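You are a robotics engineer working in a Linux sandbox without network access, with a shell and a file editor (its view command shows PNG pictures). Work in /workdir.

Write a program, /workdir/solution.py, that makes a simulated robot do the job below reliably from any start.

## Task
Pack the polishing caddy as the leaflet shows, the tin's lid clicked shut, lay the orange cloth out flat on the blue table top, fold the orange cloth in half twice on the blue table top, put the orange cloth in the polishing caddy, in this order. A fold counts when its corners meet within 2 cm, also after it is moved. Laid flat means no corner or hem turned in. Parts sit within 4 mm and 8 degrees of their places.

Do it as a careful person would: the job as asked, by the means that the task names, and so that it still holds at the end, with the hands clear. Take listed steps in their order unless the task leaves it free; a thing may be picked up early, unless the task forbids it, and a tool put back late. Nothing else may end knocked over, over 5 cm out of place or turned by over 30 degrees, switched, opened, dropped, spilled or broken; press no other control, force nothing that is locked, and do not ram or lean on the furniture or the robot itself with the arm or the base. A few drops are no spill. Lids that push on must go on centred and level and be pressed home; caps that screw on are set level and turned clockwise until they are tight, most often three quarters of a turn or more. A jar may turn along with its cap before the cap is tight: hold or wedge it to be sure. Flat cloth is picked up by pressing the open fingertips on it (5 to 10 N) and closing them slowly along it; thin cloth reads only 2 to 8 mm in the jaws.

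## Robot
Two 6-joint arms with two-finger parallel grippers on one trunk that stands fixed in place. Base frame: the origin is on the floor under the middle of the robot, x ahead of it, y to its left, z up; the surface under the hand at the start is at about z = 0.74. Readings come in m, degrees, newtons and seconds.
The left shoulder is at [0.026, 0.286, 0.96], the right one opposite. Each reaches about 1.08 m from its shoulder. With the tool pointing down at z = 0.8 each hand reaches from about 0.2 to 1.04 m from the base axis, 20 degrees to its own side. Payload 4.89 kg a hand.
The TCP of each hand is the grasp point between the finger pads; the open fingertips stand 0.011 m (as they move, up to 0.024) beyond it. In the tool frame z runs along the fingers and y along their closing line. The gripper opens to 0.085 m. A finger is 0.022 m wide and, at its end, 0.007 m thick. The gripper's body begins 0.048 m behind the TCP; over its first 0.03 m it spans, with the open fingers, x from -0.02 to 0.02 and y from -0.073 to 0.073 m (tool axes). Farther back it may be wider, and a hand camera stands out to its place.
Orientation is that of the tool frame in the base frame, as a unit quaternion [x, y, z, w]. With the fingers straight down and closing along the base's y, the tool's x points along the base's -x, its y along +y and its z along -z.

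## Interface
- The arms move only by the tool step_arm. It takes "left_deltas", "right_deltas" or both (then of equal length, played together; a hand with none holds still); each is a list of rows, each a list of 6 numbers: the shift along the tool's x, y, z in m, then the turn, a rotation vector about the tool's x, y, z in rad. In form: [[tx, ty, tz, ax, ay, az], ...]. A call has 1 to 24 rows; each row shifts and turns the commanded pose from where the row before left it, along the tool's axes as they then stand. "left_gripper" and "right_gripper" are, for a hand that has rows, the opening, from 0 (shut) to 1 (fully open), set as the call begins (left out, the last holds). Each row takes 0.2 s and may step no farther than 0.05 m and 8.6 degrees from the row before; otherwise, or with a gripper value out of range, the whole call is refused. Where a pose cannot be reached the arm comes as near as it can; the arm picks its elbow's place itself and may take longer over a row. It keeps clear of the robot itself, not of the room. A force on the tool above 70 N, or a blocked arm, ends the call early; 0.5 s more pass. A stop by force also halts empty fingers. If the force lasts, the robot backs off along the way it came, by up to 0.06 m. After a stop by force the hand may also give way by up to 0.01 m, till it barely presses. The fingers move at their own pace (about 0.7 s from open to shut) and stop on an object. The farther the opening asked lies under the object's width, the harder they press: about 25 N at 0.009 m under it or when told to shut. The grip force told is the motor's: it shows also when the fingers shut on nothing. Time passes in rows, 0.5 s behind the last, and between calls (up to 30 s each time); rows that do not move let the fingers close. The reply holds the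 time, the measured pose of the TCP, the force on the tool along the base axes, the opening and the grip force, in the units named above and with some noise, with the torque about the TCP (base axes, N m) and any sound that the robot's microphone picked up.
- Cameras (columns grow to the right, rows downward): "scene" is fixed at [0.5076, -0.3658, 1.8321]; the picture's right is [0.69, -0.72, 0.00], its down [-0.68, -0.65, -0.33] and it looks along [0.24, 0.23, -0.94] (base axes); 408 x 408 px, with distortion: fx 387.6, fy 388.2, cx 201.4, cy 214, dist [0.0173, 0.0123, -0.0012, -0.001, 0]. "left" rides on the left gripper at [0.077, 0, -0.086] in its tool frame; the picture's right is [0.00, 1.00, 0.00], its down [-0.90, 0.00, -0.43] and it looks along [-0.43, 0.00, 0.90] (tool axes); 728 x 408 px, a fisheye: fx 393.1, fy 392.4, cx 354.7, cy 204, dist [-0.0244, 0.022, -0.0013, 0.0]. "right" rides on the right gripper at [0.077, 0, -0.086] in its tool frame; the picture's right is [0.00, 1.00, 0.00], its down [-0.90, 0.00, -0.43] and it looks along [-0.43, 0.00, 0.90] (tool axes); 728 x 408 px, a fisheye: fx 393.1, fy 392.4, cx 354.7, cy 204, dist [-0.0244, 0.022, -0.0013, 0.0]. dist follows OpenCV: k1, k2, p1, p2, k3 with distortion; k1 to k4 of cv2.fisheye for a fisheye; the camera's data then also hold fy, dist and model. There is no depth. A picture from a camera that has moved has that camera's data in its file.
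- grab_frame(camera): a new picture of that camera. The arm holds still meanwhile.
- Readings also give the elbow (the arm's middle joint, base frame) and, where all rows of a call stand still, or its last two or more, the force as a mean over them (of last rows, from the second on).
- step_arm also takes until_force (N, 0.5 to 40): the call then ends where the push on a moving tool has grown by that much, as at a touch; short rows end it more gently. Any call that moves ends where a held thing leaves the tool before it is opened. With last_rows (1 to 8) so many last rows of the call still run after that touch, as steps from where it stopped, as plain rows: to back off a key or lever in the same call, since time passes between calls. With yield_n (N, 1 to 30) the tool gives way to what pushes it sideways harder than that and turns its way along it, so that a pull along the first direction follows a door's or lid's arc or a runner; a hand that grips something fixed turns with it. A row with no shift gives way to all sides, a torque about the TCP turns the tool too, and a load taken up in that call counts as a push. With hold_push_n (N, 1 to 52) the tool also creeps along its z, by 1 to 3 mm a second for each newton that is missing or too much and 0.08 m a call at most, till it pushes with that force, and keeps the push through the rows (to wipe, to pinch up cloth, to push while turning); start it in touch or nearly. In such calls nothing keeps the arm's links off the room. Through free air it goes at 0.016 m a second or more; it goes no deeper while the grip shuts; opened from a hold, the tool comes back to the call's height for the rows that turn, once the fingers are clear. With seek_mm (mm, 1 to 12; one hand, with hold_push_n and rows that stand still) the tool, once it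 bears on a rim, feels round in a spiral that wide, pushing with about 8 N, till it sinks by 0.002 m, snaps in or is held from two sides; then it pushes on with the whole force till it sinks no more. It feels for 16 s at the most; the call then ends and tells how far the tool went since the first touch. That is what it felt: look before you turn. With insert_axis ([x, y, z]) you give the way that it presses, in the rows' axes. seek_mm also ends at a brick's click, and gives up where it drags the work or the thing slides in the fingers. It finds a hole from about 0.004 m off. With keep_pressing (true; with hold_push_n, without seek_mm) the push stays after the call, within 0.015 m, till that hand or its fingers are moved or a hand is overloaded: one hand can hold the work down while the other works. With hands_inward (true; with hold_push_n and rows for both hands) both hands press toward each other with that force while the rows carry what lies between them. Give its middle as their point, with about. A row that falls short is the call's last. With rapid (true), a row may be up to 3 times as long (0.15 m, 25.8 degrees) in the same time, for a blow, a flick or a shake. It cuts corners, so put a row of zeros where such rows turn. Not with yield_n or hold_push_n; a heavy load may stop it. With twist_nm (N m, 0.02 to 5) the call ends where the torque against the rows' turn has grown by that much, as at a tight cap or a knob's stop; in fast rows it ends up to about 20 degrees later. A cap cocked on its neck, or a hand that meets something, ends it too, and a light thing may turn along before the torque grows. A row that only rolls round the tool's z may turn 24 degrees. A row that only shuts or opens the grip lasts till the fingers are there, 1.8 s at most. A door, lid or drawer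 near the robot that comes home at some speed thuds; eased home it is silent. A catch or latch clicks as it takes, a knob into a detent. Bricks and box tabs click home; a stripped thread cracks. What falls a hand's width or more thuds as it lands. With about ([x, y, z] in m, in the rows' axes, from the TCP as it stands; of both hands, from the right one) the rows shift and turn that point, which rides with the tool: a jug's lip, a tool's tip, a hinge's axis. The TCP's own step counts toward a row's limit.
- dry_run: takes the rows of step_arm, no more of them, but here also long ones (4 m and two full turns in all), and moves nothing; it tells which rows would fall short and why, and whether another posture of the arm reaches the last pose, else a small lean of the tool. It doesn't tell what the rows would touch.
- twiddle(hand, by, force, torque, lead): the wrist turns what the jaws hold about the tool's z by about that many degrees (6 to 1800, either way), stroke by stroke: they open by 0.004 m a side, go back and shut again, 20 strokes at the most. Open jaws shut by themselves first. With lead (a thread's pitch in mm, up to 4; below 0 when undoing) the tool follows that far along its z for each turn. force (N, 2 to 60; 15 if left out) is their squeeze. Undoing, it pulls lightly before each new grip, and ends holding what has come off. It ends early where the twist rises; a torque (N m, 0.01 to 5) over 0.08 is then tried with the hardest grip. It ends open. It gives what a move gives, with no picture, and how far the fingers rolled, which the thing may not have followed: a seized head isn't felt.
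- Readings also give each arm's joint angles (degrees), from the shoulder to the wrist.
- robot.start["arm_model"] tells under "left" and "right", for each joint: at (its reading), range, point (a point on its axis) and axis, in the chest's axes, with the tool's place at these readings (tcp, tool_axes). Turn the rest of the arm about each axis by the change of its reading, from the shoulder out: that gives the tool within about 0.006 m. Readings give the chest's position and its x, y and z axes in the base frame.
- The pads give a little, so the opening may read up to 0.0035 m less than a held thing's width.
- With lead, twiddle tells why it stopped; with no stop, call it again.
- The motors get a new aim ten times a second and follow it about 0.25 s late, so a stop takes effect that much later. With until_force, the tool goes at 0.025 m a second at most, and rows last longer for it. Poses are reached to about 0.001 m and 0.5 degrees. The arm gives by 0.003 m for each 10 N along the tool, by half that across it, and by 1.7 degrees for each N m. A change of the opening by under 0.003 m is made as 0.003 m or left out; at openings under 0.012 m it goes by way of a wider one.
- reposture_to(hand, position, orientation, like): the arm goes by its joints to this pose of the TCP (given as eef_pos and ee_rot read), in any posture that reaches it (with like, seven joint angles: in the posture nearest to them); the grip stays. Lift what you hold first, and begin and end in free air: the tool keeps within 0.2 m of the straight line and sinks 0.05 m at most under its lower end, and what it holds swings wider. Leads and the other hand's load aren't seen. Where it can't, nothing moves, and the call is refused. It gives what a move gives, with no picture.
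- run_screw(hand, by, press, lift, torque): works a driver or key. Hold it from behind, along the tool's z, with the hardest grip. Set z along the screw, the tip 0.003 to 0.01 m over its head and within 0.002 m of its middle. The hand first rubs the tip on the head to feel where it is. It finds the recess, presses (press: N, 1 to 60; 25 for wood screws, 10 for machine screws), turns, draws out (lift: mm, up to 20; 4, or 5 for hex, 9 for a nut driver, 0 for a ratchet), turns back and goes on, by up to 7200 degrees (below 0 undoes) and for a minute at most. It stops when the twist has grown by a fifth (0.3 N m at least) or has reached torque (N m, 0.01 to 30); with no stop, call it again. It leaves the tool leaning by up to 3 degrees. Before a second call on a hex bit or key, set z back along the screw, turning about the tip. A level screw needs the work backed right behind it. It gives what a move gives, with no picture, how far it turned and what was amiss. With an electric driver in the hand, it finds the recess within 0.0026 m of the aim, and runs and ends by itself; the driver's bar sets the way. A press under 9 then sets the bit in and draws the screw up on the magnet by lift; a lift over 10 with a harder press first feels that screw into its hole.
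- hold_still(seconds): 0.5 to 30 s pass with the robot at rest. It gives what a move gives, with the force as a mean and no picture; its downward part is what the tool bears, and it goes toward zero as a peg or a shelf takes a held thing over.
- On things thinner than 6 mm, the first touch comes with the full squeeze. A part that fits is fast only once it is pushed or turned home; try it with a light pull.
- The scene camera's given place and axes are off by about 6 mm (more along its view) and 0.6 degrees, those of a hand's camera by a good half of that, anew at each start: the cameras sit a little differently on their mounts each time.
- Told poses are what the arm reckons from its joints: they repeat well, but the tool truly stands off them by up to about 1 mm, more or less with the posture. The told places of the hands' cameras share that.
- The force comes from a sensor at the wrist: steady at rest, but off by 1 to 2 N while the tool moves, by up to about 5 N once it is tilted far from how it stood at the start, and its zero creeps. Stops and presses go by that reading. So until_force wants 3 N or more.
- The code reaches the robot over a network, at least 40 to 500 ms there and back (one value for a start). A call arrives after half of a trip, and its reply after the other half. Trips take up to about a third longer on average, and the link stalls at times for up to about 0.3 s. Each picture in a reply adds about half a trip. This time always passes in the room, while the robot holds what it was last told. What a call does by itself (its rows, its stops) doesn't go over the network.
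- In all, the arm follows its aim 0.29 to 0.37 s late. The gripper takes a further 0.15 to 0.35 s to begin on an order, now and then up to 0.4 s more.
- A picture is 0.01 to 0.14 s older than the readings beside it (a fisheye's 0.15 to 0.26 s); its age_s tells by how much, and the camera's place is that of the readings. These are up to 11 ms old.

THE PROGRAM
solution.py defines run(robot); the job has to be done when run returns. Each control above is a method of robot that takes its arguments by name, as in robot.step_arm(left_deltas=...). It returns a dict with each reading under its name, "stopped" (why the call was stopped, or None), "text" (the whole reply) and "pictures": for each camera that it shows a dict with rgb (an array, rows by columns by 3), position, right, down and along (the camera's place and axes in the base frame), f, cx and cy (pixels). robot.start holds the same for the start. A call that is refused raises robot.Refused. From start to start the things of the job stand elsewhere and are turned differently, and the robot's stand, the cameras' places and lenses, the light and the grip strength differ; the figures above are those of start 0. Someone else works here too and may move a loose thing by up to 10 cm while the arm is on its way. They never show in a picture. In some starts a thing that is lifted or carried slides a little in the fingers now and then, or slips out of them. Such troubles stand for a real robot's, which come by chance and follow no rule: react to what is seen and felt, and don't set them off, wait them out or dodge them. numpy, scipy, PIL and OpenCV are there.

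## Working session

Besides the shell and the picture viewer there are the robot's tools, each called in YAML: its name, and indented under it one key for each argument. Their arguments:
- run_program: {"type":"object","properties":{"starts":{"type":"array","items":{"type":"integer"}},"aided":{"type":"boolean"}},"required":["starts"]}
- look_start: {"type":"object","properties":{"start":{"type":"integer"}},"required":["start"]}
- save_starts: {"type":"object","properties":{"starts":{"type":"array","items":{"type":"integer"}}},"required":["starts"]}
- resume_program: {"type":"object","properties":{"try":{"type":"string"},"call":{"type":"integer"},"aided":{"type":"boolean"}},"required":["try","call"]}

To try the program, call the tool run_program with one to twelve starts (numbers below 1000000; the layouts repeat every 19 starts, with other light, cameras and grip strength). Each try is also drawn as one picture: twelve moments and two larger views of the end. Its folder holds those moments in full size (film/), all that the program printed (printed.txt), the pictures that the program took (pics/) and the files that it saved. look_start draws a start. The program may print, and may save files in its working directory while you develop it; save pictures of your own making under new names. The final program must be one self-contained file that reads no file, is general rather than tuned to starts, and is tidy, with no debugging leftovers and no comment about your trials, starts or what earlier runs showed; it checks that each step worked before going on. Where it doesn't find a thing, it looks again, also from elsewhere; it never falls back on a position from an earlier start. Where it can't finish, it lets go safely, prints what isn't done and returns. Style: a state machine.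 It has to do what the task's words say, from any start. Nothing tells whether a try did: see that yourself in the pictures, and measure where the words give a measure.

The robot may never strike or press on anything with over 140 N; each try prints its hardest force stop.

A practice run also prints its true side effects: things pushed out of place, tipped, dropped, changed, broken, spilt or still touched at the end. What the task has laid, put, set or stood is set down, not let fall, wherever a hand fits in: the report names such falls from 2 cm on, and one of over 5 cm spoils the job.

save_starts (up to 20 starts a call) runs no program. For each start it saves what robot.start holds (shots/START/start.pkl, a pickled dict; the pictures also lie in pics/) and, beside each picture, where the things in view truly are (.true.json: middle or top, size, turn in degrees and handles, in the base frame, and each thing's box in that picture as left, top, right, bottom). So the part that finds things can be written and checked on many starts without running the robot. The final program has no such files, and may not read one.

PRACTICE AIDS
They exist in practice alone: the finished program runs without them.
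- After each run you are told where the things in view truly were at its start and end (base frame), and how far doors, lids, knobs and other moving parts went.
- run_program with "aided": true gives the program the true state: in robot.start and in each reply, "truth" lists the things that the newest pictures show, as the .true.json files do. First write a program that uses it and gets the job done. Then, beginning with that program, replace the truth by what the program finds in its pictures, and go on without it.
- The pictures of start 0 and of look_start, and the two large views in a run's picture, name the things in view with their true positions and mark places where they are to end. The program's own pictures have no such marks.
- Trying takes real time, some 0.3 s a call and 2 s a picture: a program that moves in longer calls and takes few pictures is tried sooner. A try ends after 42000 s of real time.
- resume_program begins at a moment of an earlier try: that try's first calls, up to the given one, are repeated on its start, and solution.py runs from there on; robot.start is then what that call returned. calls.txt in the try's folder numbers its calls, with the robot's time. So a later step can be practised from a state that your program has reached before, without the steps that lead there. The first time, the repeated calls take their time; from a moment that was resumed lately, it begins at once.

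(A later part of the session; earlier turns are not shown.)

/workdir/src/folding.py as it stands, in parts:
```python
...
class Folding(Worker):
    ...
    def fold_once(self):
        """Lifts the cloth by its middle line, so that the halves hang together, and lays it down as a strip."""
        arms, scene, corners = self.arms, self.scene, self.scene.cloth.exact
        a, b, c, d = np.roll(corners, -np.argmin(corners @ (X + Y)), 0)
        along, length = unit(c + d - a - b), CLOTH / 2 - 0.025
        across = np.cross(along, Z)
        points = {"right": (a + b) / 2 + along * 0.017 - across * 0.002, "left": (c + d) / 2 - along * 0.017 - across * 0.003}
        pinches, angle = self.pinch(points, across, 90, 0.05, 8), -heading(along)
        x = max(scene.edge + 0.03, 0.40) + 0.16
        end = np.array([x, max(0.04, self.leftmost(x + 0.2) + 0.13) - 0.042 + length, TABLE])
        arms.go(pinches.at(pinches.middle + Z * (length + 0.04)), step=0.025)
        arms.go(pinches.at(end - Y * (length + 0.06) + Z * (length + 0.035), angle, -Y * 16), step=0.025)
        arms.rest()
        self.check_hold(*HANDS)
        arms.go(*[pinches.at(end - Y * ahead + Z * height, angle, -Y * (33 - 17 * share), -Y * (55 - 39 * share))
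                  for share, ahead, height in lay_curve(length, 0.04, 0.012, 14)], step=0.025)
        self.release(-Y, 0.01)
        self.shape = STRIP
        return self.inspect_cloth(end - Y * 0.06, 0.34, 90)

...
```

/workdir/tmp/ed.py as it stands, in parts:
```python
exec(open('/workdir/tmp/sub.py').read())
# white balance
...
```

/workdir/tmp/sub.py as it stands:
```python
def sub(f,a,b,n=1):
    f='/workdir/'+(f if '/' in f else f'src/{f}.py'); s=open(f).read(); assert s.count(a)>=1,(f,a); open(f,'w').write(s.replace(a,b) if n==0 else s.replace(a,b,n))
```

```bash
cd /workdir; cat src/packing.py src/scene.py
```

```text
# ---------------------------------------------------------------- packing
# A grip is [x, y, z, lean]: where the part's foot is in tool axes, and at what lean of the hand it stands upright.

Plan = namedtuple("Plan", "cost hand pick put next")
YAWS = range(-195, 226, 15)
TOUR = ((0.54, 0.0, 1.02, 0), (0.62, -0.07, 1.04, 80), (0.72, 0.0, 1.07, 0), (0.62, 0.07, 1.04, -80), (0.54, 0.0, 0.93, 0))
NUDGES = [0 * X] + [toward(angle) * far for far in (0.0013, 0.0026) for angle in (0, 180, 60, 240, 120, 300)]


def grasp(name, place, yaw, lean, share):
    """The pose at which the pads close on the part's axis (at this share of it if it lies), with the fingertips clear."""
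    part, axis = PARTS[name], place.frame[:, 2]
    corner, cosine = 0.011 * abs(np.sin(np.radians(lean))), np.cos(np.radians(lean))
    if axis[2] > 0.7:
        pad = min(0.018, (part.height - part.grip) / 2)
        along = part.grip + corner + pad * cosine
    else:
        pad, along = min(0.018, (part.width / 2 - 0.002 - corner) / cosine), part.height * share
    return leaning(place.origin + axis * along, yaw, lean, tip_reach(part.width) - pad)


def grip_of(pose, place):
    x, _, z = place.frame[:, 2] @ axes(pose)
    return np.r_[(place.origin - pose[:3]) @ axes(pose), np.degrees(np.arctan2(-x, -z))]


def held_place(pose, grip):
    return Fit(placed(grip[:3], pose), axes(pose) @ axes(leaning(Z, 0, grip[3])).T, 0, 0)


def fit_held(view, name, pose, grip, loose):
    """Fits a part in the hand. loose is about the middle of the pads, in level axes that are turned with the hand."""
    part, place, level = PARTS[name], held_place(pose, grip), turn(pose[3])
    pads = placed(Z * (tip_reach(part.width) - min(0.018, (part.height - part.grip) / 2)), pose)
    origin, frame = (place.origin - pads) @ level, level.T @ place.frame
    pieces = [piece._replace(points=origin + piece.points @ frame.T) for piece in SHAPES[name]]
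    found = max((fit([view], pieces, pads - Z * slid, level, loose, (14, 8, 4, 2)) for slid in (0, 2 * loose[2], 4 * loose[2])),
                key=lambda found: found.count)
    return found._replace(origin=found.origin + found.frame @ origin, frame=found.frame @ frame)


def carrying(grip, foot, yaw, lean):
    pose = leaning(foot, yaw, lean)
    return shifted(pose, -axes(pose) @ grip[:3])


class Packing(Worker):
    """The steps that put the tin, its lid and the bottles in their wells."""

    def __init__(self, robot):
        super().__init__(robot)
        self.tours, self.misses = 0, Counter()
        self.name = self.opening = self.plan = self.grip = self.grip_error = None

    # -------- planning

    def cheapest(self, hand, poses, opening, near_yaw, foot):
        """Of some poses for holding the part at foot, the one with most room for the least turn, and what it costs."""
        but = (LID, TIN) if self.name == LID and foot[2] > BLOCK else (self.name,)
        hull, posts, reach, best = hand_points(opening), self.scene.posts(*but), self.arms.reach[hand], (np.inf, None)
        for pose in sorted(poses, key=lambda p: abs(p[3] - near_yaw)):
            cost = abs(pose[3] - near_yaw) / 90 + max(0, -pose[4]) / 10
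            if cost + 0.6 < best[0] and min(reach.spare(pose), reach.spare(shifted(pose, Z * 0.11))) > 0.012:
                gap = self.gap(hand, pose, hull, posts)
                if gap > 0.002 and cost + 0.02 / min(gap, 0.03) < best[0]:
                    best = cost + 0.02 / min(gap, 0.03), pose
        return best

    def best_put(self, hand, grip, foot, near_yaw, lying=None):
        """The best pose for putting the part there: upright, or else, at the lean `lying`, with its cap toward the robot."""
        poses = [carrying(grip, foot, yaw, grip[3] if lying is None else lying) for yaw in YAWS]
        if lying is not None:
            poses = [pose for pose in poses if held_place(pose, grip).frame[0, 2] < -0.9]
        return self.cheapest(hand, poses, PARTS[self.name].width + 0.012, near_yaw, foot)

    def picks(self, hand):
        """The best pose for taking the part, for each way of holding it."""
        place, found = self.scene.parts[self.name], []
        if place.frame[2, 2] > 0.9:
            choices = [(lean, YAWS, [0]) for lean in (0, 10, -10, 20, -20, 30, -30)]
        else:
            ways = [heading(place.frame[:, 2]) + np.array([-360, 0, 360]) + flip for flip in (0, -180)]
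            choices = product((0, 20, -20, 42, -42, 52, -52), ways, [(0.42, 0.28, 0.56, 0.15)])
        for lean, yaws, shares in choices:
            for share in shares:
                poses = [grasp(self.name, place, yaw, lean, share) for yaw in yaws if YAWS[0] <= yaw <= YAWS[-1]]
                cost, pose = self.cheapest(hand, poses, self.opening, 10, place.origin)
                if pose is not None:
                    found.append((cost, pose, grip_of(pose, place)))
                    break
        return found

    def best_plan(self, hand, picks, foot, next_step, most_lean=None):
        best = Plan(np.inf, hand, None, None, next_step)
        for cost, pick, grip in picks:
            lean = lean_of(pick) if most_lean is None else grip[3]
            if cost + abs(lean) / 6 < best.cost and abs(lean) <= (most_lean or 25):
                more, put = self.best_put(hand, grip, foot, pick[3] / 2, lean if most_lean is None else None)
                best = min(best, Plan(cost + more + abs(lean) / 6, hand, pick, put, next_step), key=lambda plan: plan.cost)
        return best

    def within_reach(self, hand, spots):
        return [spot for spot in spots if self.arms.reach[hand].spare(pose_at(at(spot, CRUISE))) > 0.02]

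    def plans(self):
        """Straight to the well if the right hand can do that; else first to a spot where the part is easier to take."""
        scene, radius = self.scene, PARTS[self.name].width / 2
        picks = {hand: self.picks(hand) for hand in HANDS}
        standing = upright(scene.parts[self.name])
        if standing:
            yield self.best_plan("right", picks["right"], seat(scene.caddy, self.name), "insert", 31)
        for lying, hand in product([False] if standing else [False, True], HANDS):
            spots = self.within_reach(hand, scene.bare_spots(self.name, 0.1 if lying else radius + 0.02))
            for spot in (self.within_reach("right", spots) if standing else spots)[:12:2]:
                yield self.best_plan(hand, picks[hand], spot + Z * radius * lying, "set_down", None if lying else 50)

    def make_plan(self):
        for slack in (0.026, 0.01):
            self.opening = min(FULL, PARTS[self.name].width + slack)
            for plan in self.plans():
                if plan.cost < (20 if plan.next == "insert" else 30):
                    return plan
        raise Trouble("no way to take the " + self.name)

    # -------- handling

    def carry(self, goal):
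        """Takes the part to a pose on a low way that is clear and stays over the table."""
        arms, hand, posts, best = self.arms, self.plan.hand, self.scene.posts(self.name), (np.inf, None)
        load = body(self.name, held_place(arms.aim[hand], self.grip))[::4]
        hull = np.vstack([hand_points(arms.width(hand)), (load - arms.aim[hand][:3]) @ axes(arms.aim[hand])])
        side = toward(heading(goal - arms.aim[hand]) + 90)
        for z, detour in sorted(product(np.arange(TABLE + 0.06, TABLE + 0.27, 0.02), (0, -0.06, 0.06, -0.12, 0.12)),
                                key=lambda option: option[0] + 0.25 * abs(option[1])):
            a, b = raised(arms.aim[hand], z), raised(goal, z)
            way = [a, shifted((a + b) / 2, side * detour), b]
            if detour and way[1][0] < self.scene.edge + 0.05:
                continue
            poses = [a] + [p for p, q in zip(way, way[1:]) for p in np.linspace(p, q, int(norm((q - p)[:3]) / 0.02) + 3)[1:]]
            lack = max(0, 0.015 - min(self.gap(hand, pose, hull, posts) for pose in poses))
            lack += max(0, 0.005 - min(arms.reach[hand].spare(pose) for pose in poses))
            best = min(best, (lack + z / 100, way), key=lambda pair: pair[0])
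            if not lack:
                break
        arms.go(*[{hand: pose} for pose in best[1]], step=0.04)
        if best[1][-1][2] > goal[2] + 0.001:
            arms.go({hand: goal}, step=0.018)

    def still_holding(self):
        return abs(self.arms.width(self.plan.hand) - PARTS[self.name].width) < 0.007

    def seen_grip(self, view, grip, loose=None):
        """The grip that the picture shows; unless told otherwise, the part may have slid down, and a flat one pivoted."""
        if not self.still_holding():
            raise Trouble(f"the {self.name} is not in the hand")
        pose, pivots = self.arms.measured(self.plan.hand), self.name in TWIN
        found = fit_held(view, self.name, pose, grip, loose or (0, 0.001 * pivots, 0.003, 0, 2 * pivots, 0))
        return grip_of(pose, found) if sure(found, 0.35) else grip

    def check_grip(self):
        """Sees how far the part has slid since it was taken; returns the picture."""
        view = self.look(self.plan.hand)
        self.grip = self.seen_grip(view, self.grip + self.grip_error) - self.grip_error
        view.hide(body(self.name, held_place(self.arms.measured(self.plan.hand), self.grip)))
        return view

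    def lower(self, pose, clear):
        """Goes down to the pose, slowly from `clear` above it, till the part touches. Returns how high that was."""
        hand = self.plan.hand
        self.arms.go({hand: shifted(pose, Z * clear)}, step=0.015)
        self.arms.move({hand: shifted(pose, -Z * 0.008)}, until_force=4, step=0.003)
        return self.arms.measured(hand)[2] - pose[2]

    def aim_at_seat(self):
        """Looks at the held part and its seat; returns where its foot has to go, or None if the caddy has moved."""
        scene = self.scene
        before, view = seat(scene.caddy, self.name), self.check_grip()
        tin = copy(view)
        if not scene.update_caddy([view]):
            self.find_caddy_again()
            return None
        foot = seat(scene.caddy, self.name)
        if norm(foot - before) > 0.01:
            return None
        if self.name == LID:
            found = fit([tin], [WAX], seat(scene.caddy, TIN), np.eye(3), [0.001, 0.001, 0, 0, 0, 0], (5, 3, 2))
            return at(found.origin, foot[2]) if sure(found) else foot
        return foot

    def sink(self, foot, yaw):
        """Lowers the part into its well, with a light push if it meets the rim. Returns how high it stopped."""
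        pose = carrying(self.grip, foot, yaw, self.grip[3])
        if self.lower(pose, 0.021) > 0.004:
            self.arms.stay(["right"], 8, hold_push_n=6, insert_axis=(-axes(pose)[2]).tolist())
        return self.arms.measured("right")[2] - pose[2]

    def hook_lid(self, foot, yaw):
        """Tilts the lid, hooks its low side over the tin's rim, levels it and lowers it. Returns how high it stopped."""
        def pose(ahead, up, tilt):
            return {"right": carrying(self.grip, foot + toward(yaw) * ahead + Z * up, yaw, self.grip[3] + tilt)}

        stages = (-0.003, 0.0085, 5), (0.0015, 0.008, 5), (0.0015, 0.006, 0)
        self.arms.go(pose(-0.003, 0.0155, 5), step=0.015)
        self.arms.go(*[pose(*stage) for stage in stages for _ in range(2)], step=0.002, angle=2)
        self.arms.move(pose(0.0005, -0.0055, 0), until_force=5, step=0.003)
        return self.arms.measured("right")[2] - pose(0, 0, 0)["right"][2]

    def let_go(self):
        hand, part = self.plan.hand, PARTS[self.name]
        self.scene.parts[self.name] = held_place(self.arms.measured(hand), self.grip)
        self.arms.stay([hand], grip=part.width + 0.012)
        self.grip = None
        self.arms.nudge([hand], Z * (part.height - part.grip + 0.04), step=0.025)

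    def find_caddy_again(self):
        for height in (0.28, 0.4):
            pose = overlook(self.scene.caddy, height, 0)
            if self.grip is None:
                self.hop({"right": pose})
            else:
                self.carry(pose)
            if self.scene.update_caddy([self.look("right") if self.grip is None else self.check_grip()]):
                return
        raise Trouble("the caddy is not in sight")

    # -------- states

    def survey(self):
        """Looks the table over from several sides; the first tour also sets up the cameras."""
        scene, views = self.scene, {h: [] for h in HANDS}
        aside = (0.0, 0.0, -0.12, 0.12)[self.tours % 4]
        self.tours += 1
        for x, y, z, yaw in TOUR:
            self.hop({h: pose_at([x - abs(aside) / 2, y + middle + aside, z], yaw) for h, middle in zip(HANDS, (0.30, -0.32))})
            for h in HANDS:
                views[h].append(self.look(h))
        self.cameras = self.cameras or {h: {"gains": balance(views[h]), "mount": calibrate(views[h])} for h in HANDS}
        both = views["left"] + views["right"]
        scene.edge = scene.edge or find_edge(both)
        scene.leaflet = find_leaflet(both, scene.edge)
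        scene.cloth = find_cloth(both, [scene.edge + 0.25, 0.0], 0.66) or scene.cloth
        if not (scene.cloth and scene.update_caddy(views["right"])):
            raise Trouble("the cloth or the caddy is not in sight")
        missing = [name for name in scene.loose() if not scene.update_part(both, name)]
        if missing and (self.tours < 3 or missing[0] == scene.loose()[0]):
            raise Trouble("not in sight: " + ", ".join(missing))
        return "fetch"

    def fetch(self):
        """Takes the next part, after a last look from just above it."""
        arms, scene = self.arms, self.scene
        if not scene.loose():
            return "inspect_cloth"
        name = self.name = scene.loose()[0]
        if name not in scene.parts:
            return "survey"
        if scene.in_seat(name):
            return "check_seat"
        arms.clicked &= name != LID
        _, hand, pick, _, next_step = self.plan = self.make_plan()
        self.park(OTHER[hand])
        self.hop({hand: shifted(pick, Z * 0.11)}, self.opening)
        view, before = self.look(hand), scene.parts[name]
        if not scene.update_part([view], name):
            raise Trouble(f"the {name} is gone")
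        place = scene.parts[name]
        if norm(place.origin - before.origin) > 0.008 or place.frame[:, 2] @ before.frame[:, 2] < 0.99:
            return "fetch"
        pose = shifted(pick, body(name, place).mean(0) - body(name, before).mean(0))
        arms.go({hand: shifted(pose, Z * (body(name, place)[:, 2].max() + 0.006 - placed(Z * TIP, pose)[2]))}, step=0.016)
        arms.go({hand: pose}, until_force=6)
        arms.stay([hand], grip=PARTS[name].width - 0.012)
        view = self.look(hand)
        grip = grip_of(arms.measured(hand), place)
        seen = self.seen_grip(view, grip * [1, 0, 1, 1], (0.002, 0.001, 0, 0, 0, 0))
        self.grip = np.where([0, 1, 0, 0], seen, grip if norm((seen - grip)[:3]) < 0.003 else seen)
        self.grip_error = (self.seen_grip(view, self.grip) - self.grip) * [1, 0, 1, 1]
        return next_step

    def set_down(self):
        """Puts the part on a bare spot of the table."""
        hand, put = self.plan.hand, self.plan.put
        if self.plan.next != "set_down":
            spots = self.within_reach(hand, self.scene.bare_spots(self.name, PARTS[self.name].width / 2 + 0.03))
            put = next((put for spot in spots[:30] for _, put in [self.best_put(hand, self.grip, spot, 0)] if put is not None), None)
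            if put is None:
                raise Trouble("no bare spot for the " + self.name)
        target = held_place(put, self.grip)
        foot = at(target.origin, TABLE + (0 if target.frame[2, 2] > 0.7 else PARTS[self.name].width / 2))
        self.carry(shifted(put, Z * 0.04))
        before = self.grip[3]
        self.check_grip()
        lean = self.grip[3] if target.frame[2, 2] > 0.7 else lean_of(put) + self.grip[3] - before
        self.lower(carrying(self.grip, foot, put[3], lean), 0.008)
        self.let_go()
        self.scene.parts[self.name] = Fit(foot, np.eye(3) if target.frame[2, 2] > 0.7 else target.frame, 0, 0)
        return "fetch"

    def insert(self):
        """Lowers the part into its well, or the lid on to the tin; if it lands on the rim, lifts it and tries beside."""
        arms, name, lean = self.arms, self.name, self.grip[3]
        _, pose = self.best_put("right", self.grip, seat(self.scene.caddy, name), arms.aim["right"][3] / 2)
        if pose is None:
            return "set_down"
        yaw = pose[3]
        aside = toward(yaw) * 0.035 * max(0.0, 1 - lean / 25) * (name == LID)
        hover = arms.reach["right"].nearest(shifted(pose, Z * 0.045 + aside))
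        self.carry(hover)
        for attempt in range(7):
            foot = self.aim_at_seat()
            if foot is None:
                return "insert"
            if name == LID and attempt and abs(self.grip[3] - lean) > 2.5:
                break
            foot = foot + turn(yaw) @ NUDGES[self.misses[name] % len(NUDGES)] * (1.5 if name in TWIN else 1)
            high = self.hook_lid(foot, yaw) if name == LID else self.sink(foot, yaw)
            if high < 0.0045 or name == LID and arms.clicked:
                self.let_go()
                return "check_seat"
            self.misses[name] += 1
            arms.nudge(["right"], Z * (0.03 - high), step=0.01)
            arms.go({"right": hover}, step=0.015)
        return "set_down"

    def check_seat(self):
        """Sees, from more sides if need be, that the part stands in its seat."""
        scene, name = self.scene, self.name
        for yaw in (None, 0, 60):
            if yaw is not None:
                self.hop({"right": overlook((seat(scene.caddy, name) + scene.caddy) / 2, 0.3, yaw)})
            view = self.look("right")
            bare = copy(view)
            bare.hide(body(name, scene.parts[name]))
            if scene.update_caddy([bare]) and scene.update_part([view], name) and scene.in_seat(name):
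                break
        else:
            raise Trouble(f"the {name} is not in its place")
        if name == LID and not self.arms.clicked:
            return "press_lid"
        scene.packed.append(name)
        return "fetch"

    def press_lid(self):
        """Presses the middle of the lid with the shut fingertips till it clicks."""
        arms, near = self.arms, self.arms.aim["right"]
        top = seat(self.scene.caddy, LID) + Z * PARTS[LID].height
        poses = [leaning(top, near[3], lean_of(near) * share, TIP) for share in (0.0, 0.5, 1.0)]
        pose = next((p for p in poses if arms.reach["right"].spare(raised(p, near[2])) > 0.008), poses[-1])
        for force in (48, 52):
            arms.go({"right": shifted(pose, Z * 0.03)}, grip=0, step=0.02)
            arms.go({"right": shifted(pose, Z * 0.01)}, step=0.01)
            arms.move({"right": shifted(pose, -Z * 0.008)}, until_force=4, step=0.004)
            arms.stay(["right"], 6, hold_push_n=force)
            arms.nudge(["right"], Z * 0.07, step=0.02)
            if arms.clicked:
                arms.stay(["right"], grip=FULL)
                return "check_seat"
        raise Trouble("the lid did not click")


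# ---------------------------------------------------------------- what is where

class Scene:
    """What is known of the things on the table."""

    def __init__(self):
        self.edge = self.caddy = self.cloth = None
        self.leaflet = np.zeros((0, 4))
        self.parts, self.packed = {}, []

    def loose(self):
        return [name for name in PARTS if name not in self.packed]

    def support(self, point):
        """The height at which a thing would stand at this point."""
        x, y, _ = flat(point - self.caddy) @ turn(self.caddy[2])
        if abs(x) < 0.11 and abs(y) < 0.14:
            return FLOOR if y < 0.07 else BLOCK
        return TABLE + 0.004 * (cv2.pointPolygonTest(self.cloth.corners[:, :2].astype(np.float32), tuple(point[:2]), False) > 0)

    def in_seat(self, name):
        place = self.parts.get(name, NOTHING)
        return abs(place.origin - seat(self.caddy, name)).max() < 0.0048 and upright(place)

    def place_caddy(self, found):
        self.caddy = at(found.origin, heading(found.frame[:, 0]))
        self.parts.update({name: Fit(seat(self.caddy, name), np.eye(3), 0, 0) for name in self.packed})

    def update_caddy(self, views):
        """Takes the caddy's place from these pictures. False if they do not show it."""
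        for view, name in product(views, self.packed):
            view.hide(body(name, self.parts[name]))
        found = NOTHING if self.caddy is None else fit_caddy(views, self.caddy, self.packed)
        if not sure(found, 0.66):
            found = find_caddy(views, self.edge, self.packed, self.caddy)
        if sure(found):
            self.place_caddy(found)
        return sure(found)

    def update_part(self, views, name):
        """Takes a loose part's place from these pictures. False if they do not show it."""
        searches = [(lambda: fit_seat(views, self.caddy, name), 0.48, name == self.loose()[0]),
                    (lambda: refit(views, name, self.parts[name]), 0.72, name in self.parts),
                    (lambda: find_part(views, name, self), 0.6, True)]
        for search, share, fitting in searches:
            found = search() if fitting else NOTHING
            if sure(found, share):
                self.parts[name] = found
                return True
        return False

    def tray_rim(self):
        return outline(on_caddy(self.caddy, rectangle(-0.1075, 0.1075, -0.138, 0.0685, RIM)), 0.006)

    def in_tray(self, points, slack):
        offsets = (points - on_caddy(self.caddy, [0, TRAY, 0])) @ turn(self.caddy[2])
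        return (abs(offsets[..., :2]) < np.add([0.105, 0.101], slack)).all()

    def posts(self, *but):
        """Everything that the hands keep clear of, but for the things named."""
        rows = [self.leaflet]
        for name, place in self.parts.items():
            if name not in but:
                radius, axis = PARTS[name].width / 2, place.frame[:, 2]
                line = np.linspace(place.origin, place.origin + axis * PARTS[name].height, 5)
                rows.append(as_posts(line + Z * radius * norm(axis[:2]), radius))
        if "caddy" not in but:
            block = outline(on_caddy(self.caddy, rectangle(-0.105, 0.105, 0.075, 0.135, BLOCK - 0.002)))
            rows += [as_posts(self.tray_rim(), 0.002), as_posts(block, 0.005)]
        if "cloth" not in but:
            rows.append(as_posts(outline(self.cloth.corners + Z * 0.003), 0.003))
        return np.vstack(rows)

    def bare_spots(self, name, room):
        """Places on the table with this much room around them, those on the part's way to its well first."""
        posts, found = self.posts(name), []
        for spot in box_points(self.edge + np.arange(0.06, 0.37, 0.03), np.arange(-0.45, 0.46, 0.03), [TABLE]):
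            gap = clearance(spot[None], posts)
            if gap > room and self.support(spot) == TABLE:
                way = norm(spot - self.parts[name].origin) + norm(spot - seat(self.caddy, name))
                found.append((way + 0.01 / min(gap - room + 0.02, 0.06), spot))
        return [spot for _, spot in sorted(found, key=lambda pair: pair[0])]


# ---------------------------------------------------------------- looking and getting about

OTHER = {"left": "right", "right": "left"}
PARK = {"left": pose_at([0.42, 0.58, 1.0]), "right": pose_at([0.50, -0.45, 1.0])}
CRUISE = TABLE + 0.19             # a hand at this height passes over everything but the leaflet


def overlook(point, height, yaw, lean=0):
    """The pose at which a hand's camera, this far from a point of the table, has it in the middle of its free view."""
    pose = leaning(at(point, TABLE), yaw, lean)
    return shifted(pose, -axes(pose) @ [0.077 - 0.34 * height, 0, height - 0.086])


class Worker:
    """What all the steps share."""

    def __init__(self, robot):
        self.robot, self.arms, self.scene = robot, Arms(robot), Scene()
        self.cameras = {}         # for each hand, its camera's mount and gains

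    def look(self, hand, hide=True):
        self.arms.rest()
        view = View(self.robot.grab_frame(camera=hand)["pictures"][hand], **self.cameras.get(hand, {}))
        if hide:
            view.hide_fingers(self.arms.measured(hand), self.arms.width(hand))
        return view

    def gap(self, hand, pose, hull, posts):
        """Room between the posts and the hand with its wrist, and between the table and the wrist."""
        wrist = self.arms.reach[hand].wrist_points(pose)
        near = posts[norm(posts[:, :2] - pose[:2]) < 0.5]
        over_table = np.maximum(wrist[:, 2] - TABLE, self.scene.edge - wrist[:, 0])
        return min(clearance(np.vstack([placed(hull, pose), wrist]), near), over_table.min())

    def margin(self, waypoints, opening, *but):
        """The least room or spare reach on the way through these waypoints."""
        hull, posts = hand_points(opening), self.scene.posts("cloth", *but)
        return min(min(self.arms.reach[h].spare(pose), self.gap(h, pose, hull, posts)) for w in waypoints for h, pose in w.items())

    def hop(self, goals, grip=FULL):
        """Takes empty hands up, across and down to new poses."""
        arms = self.arms
        above = lambda poses: {h: arms.reach[h].nearest(raised(pose, CRUISE)) for h, pose in poses.items()}
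        low = {h: arms.aim[h] for h in goals if arms.aim[h][2] < CRUISE - 0.005}
        if low:
            arms.go(above(low))
        arms.go(above(goals), grip=grip)
        if any(pose[2] < CRUISE for pose in goals.values()):
            arms.go(goals, step=0.025)

    def park(self, *hands):
        away = [h for h in hands if norm(self.arms.aim[h] - PARK[h]) > 0.01]
        if away:
            self.hop({h: PARK[h] for h in away})

    def view_cloth(self, middle, height, yaw):
        """Finds the cloth with the left hand's camera, from more sides if some of it is out of sight."""
        views = []
        self.park("right")
        for rise, twist in ((0.0, 0), (0.04, 0), (0.04, 60), (0.08, -60)):
            self.hop({"left": overlook(middle, min(height + rise, 0.5), yaw + twist)})
            views.append(self.look("left"))
            cloth = find_cloth(views, middle)
            if cloth and cloth.whole:
                self.scene.cloth = cloth
                return cloth
            if cloth:
                middle = cloth.corners.mean(0)
        raise Trouble("the cloth is not in sight")
```

```bash
cd /workdir; cp -r src tmp/src_031; python3 - <<'E'
exec(open('/workdir/tmp/sub.py').read())
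sub('folding','along * 0.017 - across * 0.002, "left"','along * 0.017 - across * 0.0033, "left"')
sub('folding','- along * 0.017 - across * 0.003}','- along * 0.017 - across * 0.0033}')
E
grep -n "across \* 0.00" src/folding.py; ./build.sh dev/hook.py; python3 tmp/t5.py 2>&1 | tail -5; python3 -c "
for s in range(82,100): print(s, s%19, end='; ')"; cat an6.py; cat an10.py
```

```text
268:        points = {"right": (a + b) / 2 + along * 0.017 - across * 0.0033, "left": (c + d) / 2 - along * 0.017 - across * 0.0033}
 1837 11489 94080 solution.py
The job is done.
82 6; 83 7; 84 8; 85 9; 86 10; 87 11; 88 12; 89 13; 90 14; 91 15; 92 16; 93 17; 94 18; 95 0; 96 1; 97 2; 98 3; 99 4; import sys,re,ast,glob,numpy as np
run=sys.argv[1]; S=sys.argv[2:] or sorted((re.search(r'start(\d+)',f)[1] for f in glob.glob(f'runs/{run}_start*')),key=int)
for s in S:
    L=open(f'runs/{run}_start{s}/log.txt').read().split('\n'); st=None; out=[]; pics=0
    for l in L:
        if l.startswith('=='): st=l.split()[1]; pics=0
        if ' pic ' in l: pics+=1
        if l.startswith('   seen'): seen=np.array(ast.literal_eval(l[8:l.index(' area')])); edge=float(l.split('edge ')[1].split()[0])*1000
        if l.startswith('   err'): err=np.array(ast.literal_eval(l[7:]))
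        if l.startswith('   CLOTH') and st not in('survey','recover'):
            C=np.array(ast.literal_eval(l[13:l.index(' open')])); gap=l.split()[-1]; f=lambda v:','.join('%d'%round(x) for x in v)
            if st in('inspect_cloth','spread'): out.append(f'{st[:6]}/{pics} maxerr {abs(err).max():.0f}')
            if st=='fold_once': out.append(f'f1/{pics} B-A {f((C[1]-C[0])[:2])} C-D {f((C[2]-C[3])[:2])}')
            if st=='pull_strip':
                o=np.argsort(seen[:,0]); n=o[:2][np.argsort(seen[o[:2],1])]; fa=o[2:][np.argsort(seen[o[2:],1])]
                out.append(f'pull/{pics} errN {f(err[n[0]])} {f(err[n[1]])} errF {f(err[fa[0]])} {f(err[fa[1]])} over {edge-C[:2,0].mean():.0f}')
            if st in('fold_again','swing_packet','check_all'):
                k=np.argmin(np.linalg.norm(seen-C[3,:2],axis=1))
                out.append(f'{st[:6]}/{pics} [{gap}] '+' '.join(f((c-C[3])[:2]) for c in C[:3])+(f' seen-D {f(seen[k]-C[3,:2])}' if st=='swing_packet' else ''))
    if out: print(s,' | '.join(out))
import sys,re,ast,glob,numpy as np
np.set_printoptions(suppress=True,precision=1,linewidth=200); n=np.linalg.norm
print('start | right: across, inset, w, Fz | left: same | near-len far-len zmax | outcome right, left (along y, shear x)')
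for run in sys.argv[1:]:
  for f in sorted(glob.glob(f'runs/{run}_start*/log.txt')):
    L=open(f).read().split('\n'); st=None; P=[]; k=0
    for l in L:
        if l.startswith('=='): st=l.split()[1]; P=[]
        m=re.match(r'#\d+ t\S+ pinch (\d+) .* l (\[[^]]*\]) F(\[[^]]*\]) w(\S+) r (\[[^]]*\]) F(\[[^]]*\]) w(\S+)',l)
        if m and st=='fold_once': P.append([np.array(eval(x)) for x in m.groups()[1:]])
        if l.startswith('   CLOTH'):
            C=np.array(ast.literal_eval(l[13:l.index(' open')]),float)
            if st=='fold_once' and len(P)>=5:
                o=np.argmin(S[:,0]+S[:,1]); ccw=np.cross(S[1]-S[0],S[2]-S[1])[2]>0; idx=[(o+(i if ccw else -i))%4 for i in range(4)]
                a,b,c,d=S[idx,:2]; al=(c+d-a-b)/n(c+d-a-b); ac=np.array([al[1],-al[0]]); k+=1
                r=P[1][3][:2]*1000-(a+b)/2; le=P[1][0][:2]*1000-(c+d)/2; A,B,CC,D=C[idx,:2]
                print(f.split('/')[1][:3]+'/'+f.split('/')[1][9:],k,'| R %5.1f %4.1f w%.1f,%.1f F%4.1f | L %5.1f %4.1f w%.1f,%.1f F%4.1f |'%(r@ac,r@al,P[2][5]*1000,P[4][5]*1000,P[1][4][2],le@ac,-le@al,P[2][2]*1000,P[4][2]*1000,P[1][1][2]),'%d %d'%(n(a-b),n(c-d)),(S[idx,2]-740).astype(int),'|',(B-A).astype(int),(CC-D).astype(int),'own',o)
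            S=C
```

run_program:
  starts: [82,83,84,85,86,87,88,89,90,91,93,95]
  aided: true

```text
start 82: the program ran to its end; ended at 441 s after 264 calls; force stops 0; side effects: none; picture: runs/032_start82/film.png
truly, at the start (base frame, m): polishing caddy middle [0.648, -0.296, 0.755], turned 157.0 degrees; wax tin middle [0.66, 0.492, 0.757], turned -57.0 degrees; polish bottle middle [0.444, 0.236, 0.788], turned -131.0 degrees; tire shine bottle middle [0.419, 0.472, 0.783], turned -104.0 degrees; glass cleaner bottle middle [0.453, 0.312, 0.778], turned -75.0 degrees; wax tin lid middle [0.592, 0.376, 0.746], turned -62.0 degrees; orange cloth middle [0.532, 0.081, 0.743], its own corners [[0.387, 0.182, 0.741], [0.436, -0.122, 0.747], [0.506, 0.172, 0.742], [0.691, 0.225, 0.741]], 64% lying open; blue table top top [0.71, 0.03, 0.74], turned -90.0 degrees; polishing caddy top [0.661, -0.265, 0.744], turned 157.0 degrees; caddy leaflet middle [0.951, -0.158, 0.873], turned -83.0 degrees
truly, at the end (base frame, m): polishing caddy middle [0.648, -0.296, 0.755], turned 158.0 degrees; wax tin middle [0.674, -0.418, 0.761], turned -35.0 degrees; polish bottle middle [0.618, -0.397, 0.792], turned -156.0 degrees; tire shine bottle middle [0.57, -0.377, 0.787], turned -133.0 degrees; glass cleaner bottle middle [0.529, -0.36, 0.782], turned -115.0 degrees; wax tin lid middle [0.674, -0.418, 0.775], turned -46.0 degrees; orange cloth middle [0.65, -0.254, 0.751], its own corners [[0.616, -0.16, 0.749], [0.616, -0.157, 0.747], [0.621, -0.157, 0.746], [0.625, -0.162, 0.745]], 26% lying open; blue table top top [0.71, 0.03, 0.74], turned -90.0 degrees; polishing caddy top [0.661, -0.264, 0.744], turned 158.0 degrees
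The job is done.

start 83: the program ran to its end; ended at 522 s after 361 calls; force stops 0; side effects: none; picture: runs/032_start83/film.png
truly, at the start (base frame, m): polishing caddy middle [0.816, -0.272, 0.755], turned 93.0 degrees; wax tin middle [0.689, 0.353, 0.757], turned 40.0 degrees; polish bottle middle [0.654, 0.226, 0.788], turned -63.0 degrees; tire shine bottle middle [0.58, 0.271, 0.783], turned -178.0 degrees; glass cleaner bottle middle [0.826, 0.342, 0.778], turned 75.0 degrees; wax tin lid middle [1.017, 0.191, 0.746], turned 154.0 degrees; orange cloth middle [0.732, 0.031, 0.743], its own corners [[0.587, 0.132, 0.741], [0.636, -0.172, 0.747], [0.706, 0.122, 0.742], [0.891, 0.175, 0.741]], 64% lying open; blue table top top [0.91, -0.02, 0.74], turned -90.0 degrees; polishing caddy top [0.85, -0.27, 0.744], turned 93.0 degrees
truly, at the end (base frame, m): polishing caddy middle [0.816, -0.272, 0.755], turned 93.0 degrees; wax tin middle [0.716, -0.348, 0.761], turned 25.0 degrees; polish bottle middle [0.654, 0.226, 0.788], turned -63.0 degrees; tire shine bottle middle [0.58, 0.271, 0.783], turned -178.0 degrees; glass cleaner bottle middle [0.826, 0.342, 0.778], turned 75.0 degrees; wax tin lid middle [1.075, 0.131, 0.746], turned 151.0 degrees; orange cloth middle [0.732, 0.031, 0.743], its own corners [[0.587, 0.132, 0.741], [0.636, -0.172, 0.747], [0.706, 0.122, 0.742], [0.891, 0.175, 0.741]], 64% lying open; blue table top top [0.91, -0.02, 0.74], turned -90.0 degrees; polishing caddy top [0.85, -0.27, 0.744], turned 93.0 degrees
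fetch failed: the wax tin lid is not in the hand
fetch failed: no way to take the wax tin lid
fetch failed: no way to take the wax tin lid
survey failed: not in sight: wax tin lid
fetch failed: no way to take the wax tin lid
fetch failed: no way to take the wax tin lid
fetch failed: no way to take the wax tin lid
survey failed: not in sight: wax tin lid
fetch failed: no way to take the wax tin lid
fetch failed: no way to take the wax tin lid
fetch failed: no way to take the wax tin lid
Not done: the wax tin lid is not in its place; the polish bottle is not in its place; the tire shine bottle is not in its place; the glass cleaner bottle is not in its place; the cloth is not laid flat; the cloth is not folded twice; the cloth does not lie folded in the caddy.

start 84: the program ran to its end; ended at 423 s after 243 calls; force stops 0; side effects: none; picture: runs/032_start84/film.png
truly, at the start (base frame, m): polishing caddy middle [0.796, -0.262, 0.755], turned 1.0 degrees; wax tin middle [0.662, 0.201, 0.757], turned 36.0 degrees; polish bottle middle [0.769, 0.218, 0.788], turned -45.0 degrees; tire shine bottle middle [0.548, 0.161, 0.783], turned -10.0 degrees; glass cleaner bottle middle [0.553, 0.285, 0.778], turned -72.0 degrees; wax tin lid middle [0.601, 0.42, 0.746], turned -1.0 degrees; orange cloth middle [0.732, 0.031, 0.743], its own corners [[0.586, 0.132, 0.741], [0.636, -0.171, 0.747], [0.706, 0.122, 0.742], [0.891, 0.176, 0.741]], 64% lying open; blue table top top [0.91, -0.02, 0.74], turned -90.0 degrees; polishing caddy top [0.797, -0.296, 0.744], turned 1.0 degrees
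truly, at the end (base frame, m): polishing caddy middle [0.796, -0.262, 0.755], turned 1.0 degrees; wax tin middle [0.726, -0.158, 0.761], turned 96.0 degrees; polish bottle middle [0.784, -0.157, 0.792], turned -60.0 degrees; tire shine bottle middle [0.836, -0.156, 0.787], turned -10.0 degrees; glass cleaner bottle middle [0.881, -0.156, 0.782], turned -87.0 degrees; wax tin lid middle [0.726, -0.158, 0.775], turned 44.0 degrees; orange cloth middle [0.782, -0.295, 0.751], its own corners [[0.716, -0.221, 0.75], [0.713, -0.218, 0.748], [0.713, -0.216, 0.746], [0.72, -0.217, 0.745]], 26% lying open; blue table top top [0.91, -0.02, 0.74], turned -90.0 degrees; polishing caddy top [0.797, -0.296, 0.744], turned 1.0 degrees
The job is done.

start 85: the program ran to its end; ended at 447 s after 264 calls; force stops 0; side effects: none; picture: runs/032_start85/film.png
truly, at the start (base frame, m): polishing caddy middle [0.6, -0.446, 0.755], turned -173.0 degrees; wax tin middle [0.56, 0.21, 0.757], turned 1.0 degrees; polish bottle middle [0.868, 0.261, 0.788], turned 35.0 degrees; tire shine bottle middle [0.704, 0.2, 0.783], turned -23.0 degrees; glass cleaner bottle middle [0.751, 0.263, 0.778], turned -99.0 degrees; wax tin lid middle [0.574, 0.411, 0.746], turned -154.0 degrees; orange cloth middle [0.609, 0.028, 0.743], its own corners [[0.465, 0.131, 0.741], [0.511, -0.173, 0.747], [0.585, 0.119, 0.742], [0.77, 0.171, 0.741]], 64% lying open; blue table top top [0.76, -0.07, 0.74], turned -90.0 degrees; polishing caddy top [0.596, -0.412, 0.744], turned -173.0 degrees
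truly, at the end (base frame, m): polishing caddy middle [0.6, -0.446, 0.755], turned -173.0 degrees; wax tin middle [0.682, -0.54, 0.761], turned -74.0 degrees; polish bottle middle [0.623, -0.548, 0.792], turned 20.0 degrees; tire shine bottle middle [0.573, -0.555, 0.787], turned -8.0 degrees; glass cleaner bottle middle [0.528, -0.56, 0.782], turned -113.0 degrees; wax tin lid middle [0.682, -0.54, 0.775], turned -95.0 degrees; orange cloth middle [0.591, -0.407, 0.754], its own corners [[0.511, -0.35, 0.75], [0.507, -0.351, 0.748], [0.507, -0.348, 0.747], [0.511, -0.355, 0.745]], 24% lying open; blue table top top [0.76, -0.07, 0.74], turned -90.0 degrees; polishing caddy top [0.596, -0.412, 0.744], turned -173.0 degrees
The job is done.

start 86: the program ran to its end; ended at 486 s after 270 calls; force stops 0; side effects: none; picture: runs/032_start86/film.png
truly, at the start (base frame, m): polishing caddy middle [0.772, -0.531, 0.755], turned 123.0 degrees; wax tin middle [0.734, 0.109, 0.757], turned -112.0 degrees; polish bottle middle [0.917, 0.057, 0.788], turned 28.0 degrees; tire shine bottle middle [0.803, 0.313, 0.783], turned -164.0 degrees; glass cleaner bottle middle [0.849, 0.127, 0.778], turned -73.0 degrees; wax tin lid middle [0.584, 0.25, 0.746], turned -138.0 degrees; orange cloth middle [0.682, -0.069, 0.743], its own corners [[0.537, 0.032, 0.741], [0.586, -0.271, 0.747], [0.656, 0.022, 0.742], [0.841, 0.076, 0.741]], 64% lying open; blue table top top [0.86, -0.12, 0.74], turned -90.0 degrees; polishing caddy top [0.801, -0.512, 0.744], turned 123.0 degrees
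truly, at the end (base frame, m): polishing caddy middle [0.773, -0.531, 0.755], turned 123.0 degrees; wax tin middle [0.725, -0.646, 0.761], turned -117.0 degrees; polish bottle middle [0.692, -0.598, 0.792], turned 59.0 degrees; tire shine bottle middle [0.664, -0.555, 0.787], turned 107.0 degrees; glass cleaner bottle middle [0.638, -0.517, 0.782], turned -147.0 degrees; wax tin lid middle [0.725, -0.646, 0.775], turned -127.0 degrees; orange cloth middle [0.791, -0.501, 0.75], its own corners [[0.816, -0.403, 0.75], [0.819, -0.402, 0.748], [0.822, -0.402, 0.747], [0.814, -0.394, 0.745]], 27% lying open; blue table top top [0.86, -0.12, 0.74], turned -90.0 degrees; polishing caddy top [0.802, -0.513, 0.744], turned 123.0 degrees
The job is done.

start 87: the program ran to its end; ended at 567 s after 325 calls; force stops 0; side effects: none; picture: runs/032_start87/film.png
truly, at the start (base frame, m): polishing caddy middle [0.805, -0.268, 0.755], turned 99.0 degrees; wax tin middle [0.939, 0.28, 0.757], turned -146.0 degrees; polish bottle middle [0.794, 0.336, 0.788], turned 120.0 degrees; tire shine bottle middle [0.783, 0.418, 0.783], turned 79.0 degrees; glass cleaner bottle middle [0.586, 0.298, 0.778], turned 29.0 degrees; wax tin lid middle [0.951, 0.423, 0.746], turned -61.0 degrees; orange cloth middle [0.732, 0.131, 0.743], its own corners [[0.587, 0.232, 0.741], [0.636, -0.072, 0.747], [0.706, 0.222, 0.742], [0.891, 0.275, 0.741]], 64% lying open; blue table top top [0.91, 0.08, 0.74], turned -90.0 degrees; polishing caddy top [0.838, -0.262, 0.744], turned 99.0 degrees
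truly, at the end (base frame, m): polishing caddy middle [0.805, -0.268, 0.755], turned 99.0 degrees; wax tin middle [0.715, -0.355, 0.761], turned -162.0 degrees; polish bottle middle [0.703, -0.295, 0.792], turned 136.0 degrees; tire shine bottle middle [0.696, -0.244, 0.787], turned 4.0 degrees; glass cleaner bottle middle [0.687, -0.2, 0.782], turned -63.0 degrees; wax tin lid middle [0.715, -0.355, 0.775], turned -76.0 degrees; orange cloth middle [0.842, -0.256, 0.751], its own corners [[0.899, -0.174, 0.75], [0.9, -0.174, 0.748], [0.905, -0.174, 0.746], [0.907, -0.18, 0.745]], 27% lying open; blue table top top [0.91, 0.08, 0.74], turned -90.0 degrees; polishing caddy top [0.839, -0.262, 0.744], turned 99.0 degrees
The job is done.

start 88: the program ran to its end; ended at 582 s after 364 calls; force stops 0; side effects: none; picture: runs/032_start88/film.png
truly, at the start (base frame, m): polishing caddy middle [0.69, -0.299, 0.755], turned -76.0 degrees; wax tin middle [0.715, 0.409, 0.757], turned 61.0 degrees; polish bottle middle [0.701, 0.301, 0.788], turned 92.0 degrees; tire shine bottle middle [0.624, 0.32, 0.783], turned 17.0 degrees; glass cleaner bottle middle [0.58, 0.41, 0.778], turned -56.0 degrees; wax tin lid middle [0.528, 0.316, 0.746], turned 9.0 degrees; orange cloth middle [0.632, 0.081, 0.743], its own corners [[0.487, 0.182, 0.741], [0.536, -0.122, 0.747], [0.606, 0.172, 0.742], [0.791, 0.225, 0.741]], 64% lying open; blue table top top [0.81, 0.03, 0.74], turned -90.0 degrees; polishing caddy top [0.657, -0.307, 0.744], turned -76.0 degrees
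truly, at the end (base frame, m): polishing caddy middle [0.692, -0.298, 0.755], turned -77.0 degrees; wax tin middle [0.779, -0.205, 0.761], turned 27.0 degrees; polish bottle middle [0.791, -0.264, 0.792], turned 63.0 degrees; tire shine bottle middle [0.803, -0.312, 0.787], turned 44.0 degrees; glass cleaner bottle middle [0.813, -0.358, 0.782], turned -12.0 degrees; wax tin lid middle [0.779, -0.205, 0.775], turned 9.0 degrees; orange cloth middle [0.658, -0.314, 0.751], its own corners [[0.6, -0.393, 0.75], [0.6, -0.396, 0.749], [0.598, -0.401, 0.747], [0.599, -0.394, 0.745]], 27% lying open; blue table top top [0.81, 0.03, 0.74], turned -90.0 degrees; polishing caddy top [0.659, -0.306, 0.744], turned -77.0 degrees
set_down failed: stopped in row 5 (left hand): the held thing left the tool; the commanded pose is now the measured one
insert failed: stopped in row 5 (right hand): the held thing left the tool; the commanded pose is now the measured one
The job is done.

start 89: the program ran to its end; ended at 437 s after 260 calls; force stops 0; side effects: none; picture: runs/032_start89/film.png
truly, at the start (base frame, m): polishing caddy middle [0.763, -0.334, 0.755], turned -9.0 degrees; wax tin middle [0.588, 0.237, 0.757], turned 126.0 degrees; polish bottle middle [0.523, 0.318, 0.788], turned -29.0 degrees; tire shine bottle middle [0.583, 0.319, 0.783], turned 179.0 degrees; glass cleaner bottle middle [0.834, 0.385, 0.778], turned -22.0 degrees; wax tin lid middle [0.768, 0.252, 0.746], turned 103.0 degrees; orange cloth middle [0.683, 0.058, 0.743], its own corners [[0.535, 0.156, 0.741], [0.591, -0.146, 0.747], [0.655, 0.148, 0.742], [0.838, 0.206, 0.741]], 64% lying open; blue table top top [0.86, -0.02, 0.74], turned -90.0 degrees; polishing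 caddy top [0.757, -0.368, 0.744], turned -9.0 degrees
truly, at the end (base frame, m): polishing caddy middle [0.763, -0.334, 0.755], turned -9.0 degrees; wax tin middle [0.712, -0.218, 0.761], turned 111.0 degrees; polish bottle middle [0.769, -0.229, 0.792], turned -29.0 degrees; tire shine bottle middle [0.819, -0.236, 0.787], turned 149.0 degrees; glass cleaner bottle middle [0.864, -0.244, 0.782], turned -52.0 degrees; wax tin lid middle [0.712, -0.218, 0.775], turned 103.0 degrees; orange cloth middle [0.747, -0.371, 0.751], its own corners [[0.699, -0.287, 0.75], [0.698, -0.284, 0.748], [0.703, -0.276, 0.746], [0.703, -0.279, 0.745]], 27% lying open; blue table top top [0.86, -0.02, 0.74], turned -90.0 degrees; polishing caddy top [0.757, -0.367, 0.744], turned -9.0 degrees
The job is done.

start 90: the program ran to its end; ended at 516 s after 279 calls; force stops 0; side effects: none; picture: runs/032_start90/film.png
truly, at the start (base frame, m): polishing caddy middle [0.635, -0.522, 0.755], turned -17.0 degrees; wax tin middle [0.928, 0.146, 0.757], turned -17.0 degrees; polish bottle middle [0.833, 0.165, 0.788], turned -128.0 degrees; tire shine bottle middle [0.808, 0.301, 0.783], turned 19.0 degrees; glass cleaner bottle middle [0.501, 0.132, 0.778], turned -75.0 degrees; wax tin lid middle [0.624, 0.15, 0.746], turned 179.0 degrees; orange cloth middle [0.637, -0.061, 0.743], its own corners [[0.5, 0.052, 0.741], [0.525, -0.255, 0.747], [0.619, 0.031, 0.742], [0.807, 0.071, 0.741]], 63% lying open; blue table top top [0.86, -0.12, 0.74], turned -90.0 degrees; polishing caddy top [0.625, -0.554, 0.744], turned -17.0 degrees
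truly, at the end (base frame, m): polishing caddy middle [0.635, -0.522, 0.755], turned -17.0 degrees; wax tin middle [0.599, -0.401, 0.761], turned 14.0 degrees; polish bottle middle [0.656, -0.419, 0.792], turned -144.0 degrees; tire shine bottle middle [0.703, -0.432, 0.787], turned -11.0 degrees; glass cleaner bottle middle [0.747, -0.445, 0.782], turned -114.0 degrees; wax tin lid middle [0.599, -0.401, 0.775], turned -166.0 degrees; orange cloth middle [0.61, -0.55, 0.751], its own corners [[0.565, -0.461, 0.748], [0.565, -0.458, 0.745], [0.579, -0.456, 0.745], [0.585, -0.461, 0.745]], 26% lying open; blue table top top [0.86, -0.12, 0.74], turned -90.0 degrees; polishing caddy top [0.625, -0.554, 0.744], turned -17.0 degrees
The job is done.

start 91: the program ran to its end; ended at 531 s after 280 calls; force stops 0; side effects: none; picture: runs/032_start91/film.png
truly, at the start (base frame, m): polishing caddy middle [0.714, -0.299, 0.755], turned -33.0 degrees; wax tin middle [0.68, 0.371, 0.757], turned -176.0 degrees; polish bottle middle [0.56, 0.315, 0.788], turned 171.0 degrees; tire shine bottle middle [0.588, 0.258, 0.783], turned -162.0 degrees; glass cleaner bottle middle [0.602, 0.377, 0.778], turned 162.0 degrees; wax tin lid middle [0.748, 0.492, 0.746], turned 10.0 degrees; orange cloth middle [0.682, 0.105, 0.743], its own corners [[0.541, 0.211, 0.741], [0.579, -0.094, 0.747], [0.66, 0.196, 0.742], [0.846, 0.244, 0.741]], 64% lying open; blue table top top [0.81, 0.03, 0.74], turned -90.0 degrees; polishing caddy top [0.695, -0.328, 0.744], turned -33.0 degrees; caddy leaflet middle [1.043, -0.162, 0.873], turned -92.0 degrees
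truly, at the end (base frame, m): polishing caddy middle [0.713, -0.298, 0.755], turned -33.0 degrees; wax tin middle [0.712, -0.17, 0.761], turned -138.0 degrees; polish bottle middle [0.762, -0.205, 0.792], turned 66.0 degrees; tire shine bottle middle [0.805, -0.233, 0.787], turned 169.0 degrees; glass cleaner bottle middle [0.844, -0.257, 0.782], turned -167.0 degrees; wax tin lid middle [0.712, -0.17, 0.775], turned 26.0 degrees; orange cloth middle [0.683, -0.328, 0.751], its own corners [[0.669, -0.233, 0.752], [0.662, -0.229, 0.748], [0.672, -0.224, 0.748], [0.668, -0.223, 0.746]], 28% lying open; blue table top top [0.81, 0.03, 0.74], turned -90.0 degrees; polishing caddy top [0.695, -0.326, 0.744], turned -33.0 degrees
The job is done.

start 93: the program ran to its end; ended at 469 s after 261 calls; force stops 0; side effects: none; picture: runs/032_start93/film.png
truly, at the start (base frame, m): polishing caddy middle [0.699, -0.493, 0.755], turned 166.0 degrees; wax tin middle [0.484, 0.134, 0.757], turned -130.0 degrees; polish bottle middle [0.674, 0.17, 0.788], turned 68.0 degrees; tire shine bottle middle [0.613, 0.215, 0.783], turned -73.0 degrees; glass cleaner bottle middle [0.533, 0.36, 0.778], turned -32.0 degrees; wax tin lid middle [0.886, 0.215, 0.746], turned 127.0 degrees; orange cloth middle [0.671, -0.03, 0.743], its own corners [[0.524, 0.069, 0.741], [0.578, -0.233, 0.747], [0.644, 0.06, 0.742], [0.827, 0.118, 0.741]], 64% lying open; blue table top top [0.81, -0.07, 0.74], turned -90.0 degrees; polishing caddy top [0.707, -0.46, 0.744], turned 166.0 degrees
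truly, at the end (base frame, m): polishing caddy middle [0.7, -0.494, 0.755], turned 166.0 degrees; wax tin middle [0.745, -0.611, 0.761], turned -73.0 degrees; polish bottle middle [0.685, -0.598, 0.792], turned 68.0 degrees; tire shine bottle middle [0.636, -0.586, 0.787], turned -103.0 degrees; glass cleaner bottle middle [0.593, -0.576, 0.782], turned -62.0 degrees; wax tin lid middle [0.745, -0.611, 0.775], turned 172.0 degrees; orange cloth middle [0.709, -0.46, 0.753], its own corners [[0.655, -0.375, 0.749], [0.645, -0.378, 0.748], [0.644, -0.373, 0.745], [0.642, -0.382, 0.745]], 25% lying open; blue table top top [0.81, -0.07, 0.74], turned -90.0 degrees; polishing caddy top [0.708, -0.46, 0.744], turned 166.0 degrees
The job is done.

start 95: the program ran to its end; ended at 460 s after 265 calls; force stops 0; side effects: none; picture: runs/032_start95/film.png
truly, at the start (base frame, m): polishing caddy middle [0.774, -0.425, 0.755], turned 73.0 degrees; wax tin middle [0.716, 0.205, 0.757], turned 72.0 degrees; polish bottle middle [0.591, 0.156, 0.788], turned 44.0 degrees; tire shine bottle middle [0.856, 0.299, 0.783], turned 56.0 degrees; glass cleaner bottle middle [0.691, 0.088, 0.778], turned -173.0 degrees; wax tin lid middle [0.939, 0.093, 0.746], turned -137.0 degrees; orange cloth middle [0.732, -0.069, 0.743], its own corners [[0.587, 0.032, 0.741], [0.636, -0.271, 0.747], [0.706, 0.022, 0.742], [0.891, 0.076, 0.741]], 64% lying open; blue table top top [0.91, -0.12, 0.74], turned -90.0 degrees; polishing caddy top [0.807, -0.435, 0.744], turned 73.0 degrees
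truly, at the end (base frame, m): polishing caddy middle [0.774, -0.425, 0.755], turned 73.0 degrees; wax tin middle [0.655, -0.46, 0.761], turned 72.0 degrees; polish bottle middle [0.67, -0.404, 0.792], turned 75.0 degrees; tire shine bottle middle [0.685, -0.355, 0.787], turned 115.0 degrees; glass cleaner bottle middle [0.699, -0.311, 0.782], turned -114.0 degrees; wax tin lid middle [0.655, -0.46, 0.775], turned -153.0 degrees; orange cloth middle [0.808, -0.427, 0.751], its own corners [[0.902, -0.393, 0.75], [0.905, -0.394, 0.748], [0.906, -0.398, 0.747], [0.902, -0.402, 0.745]], 26% lying open; blue table top top [0.91, -0.12, 0.74], turned -90.0 degrees; polishing caddy top [0.807, -0.435, 0.744], turned 73.0 degrees
The job is done.
```

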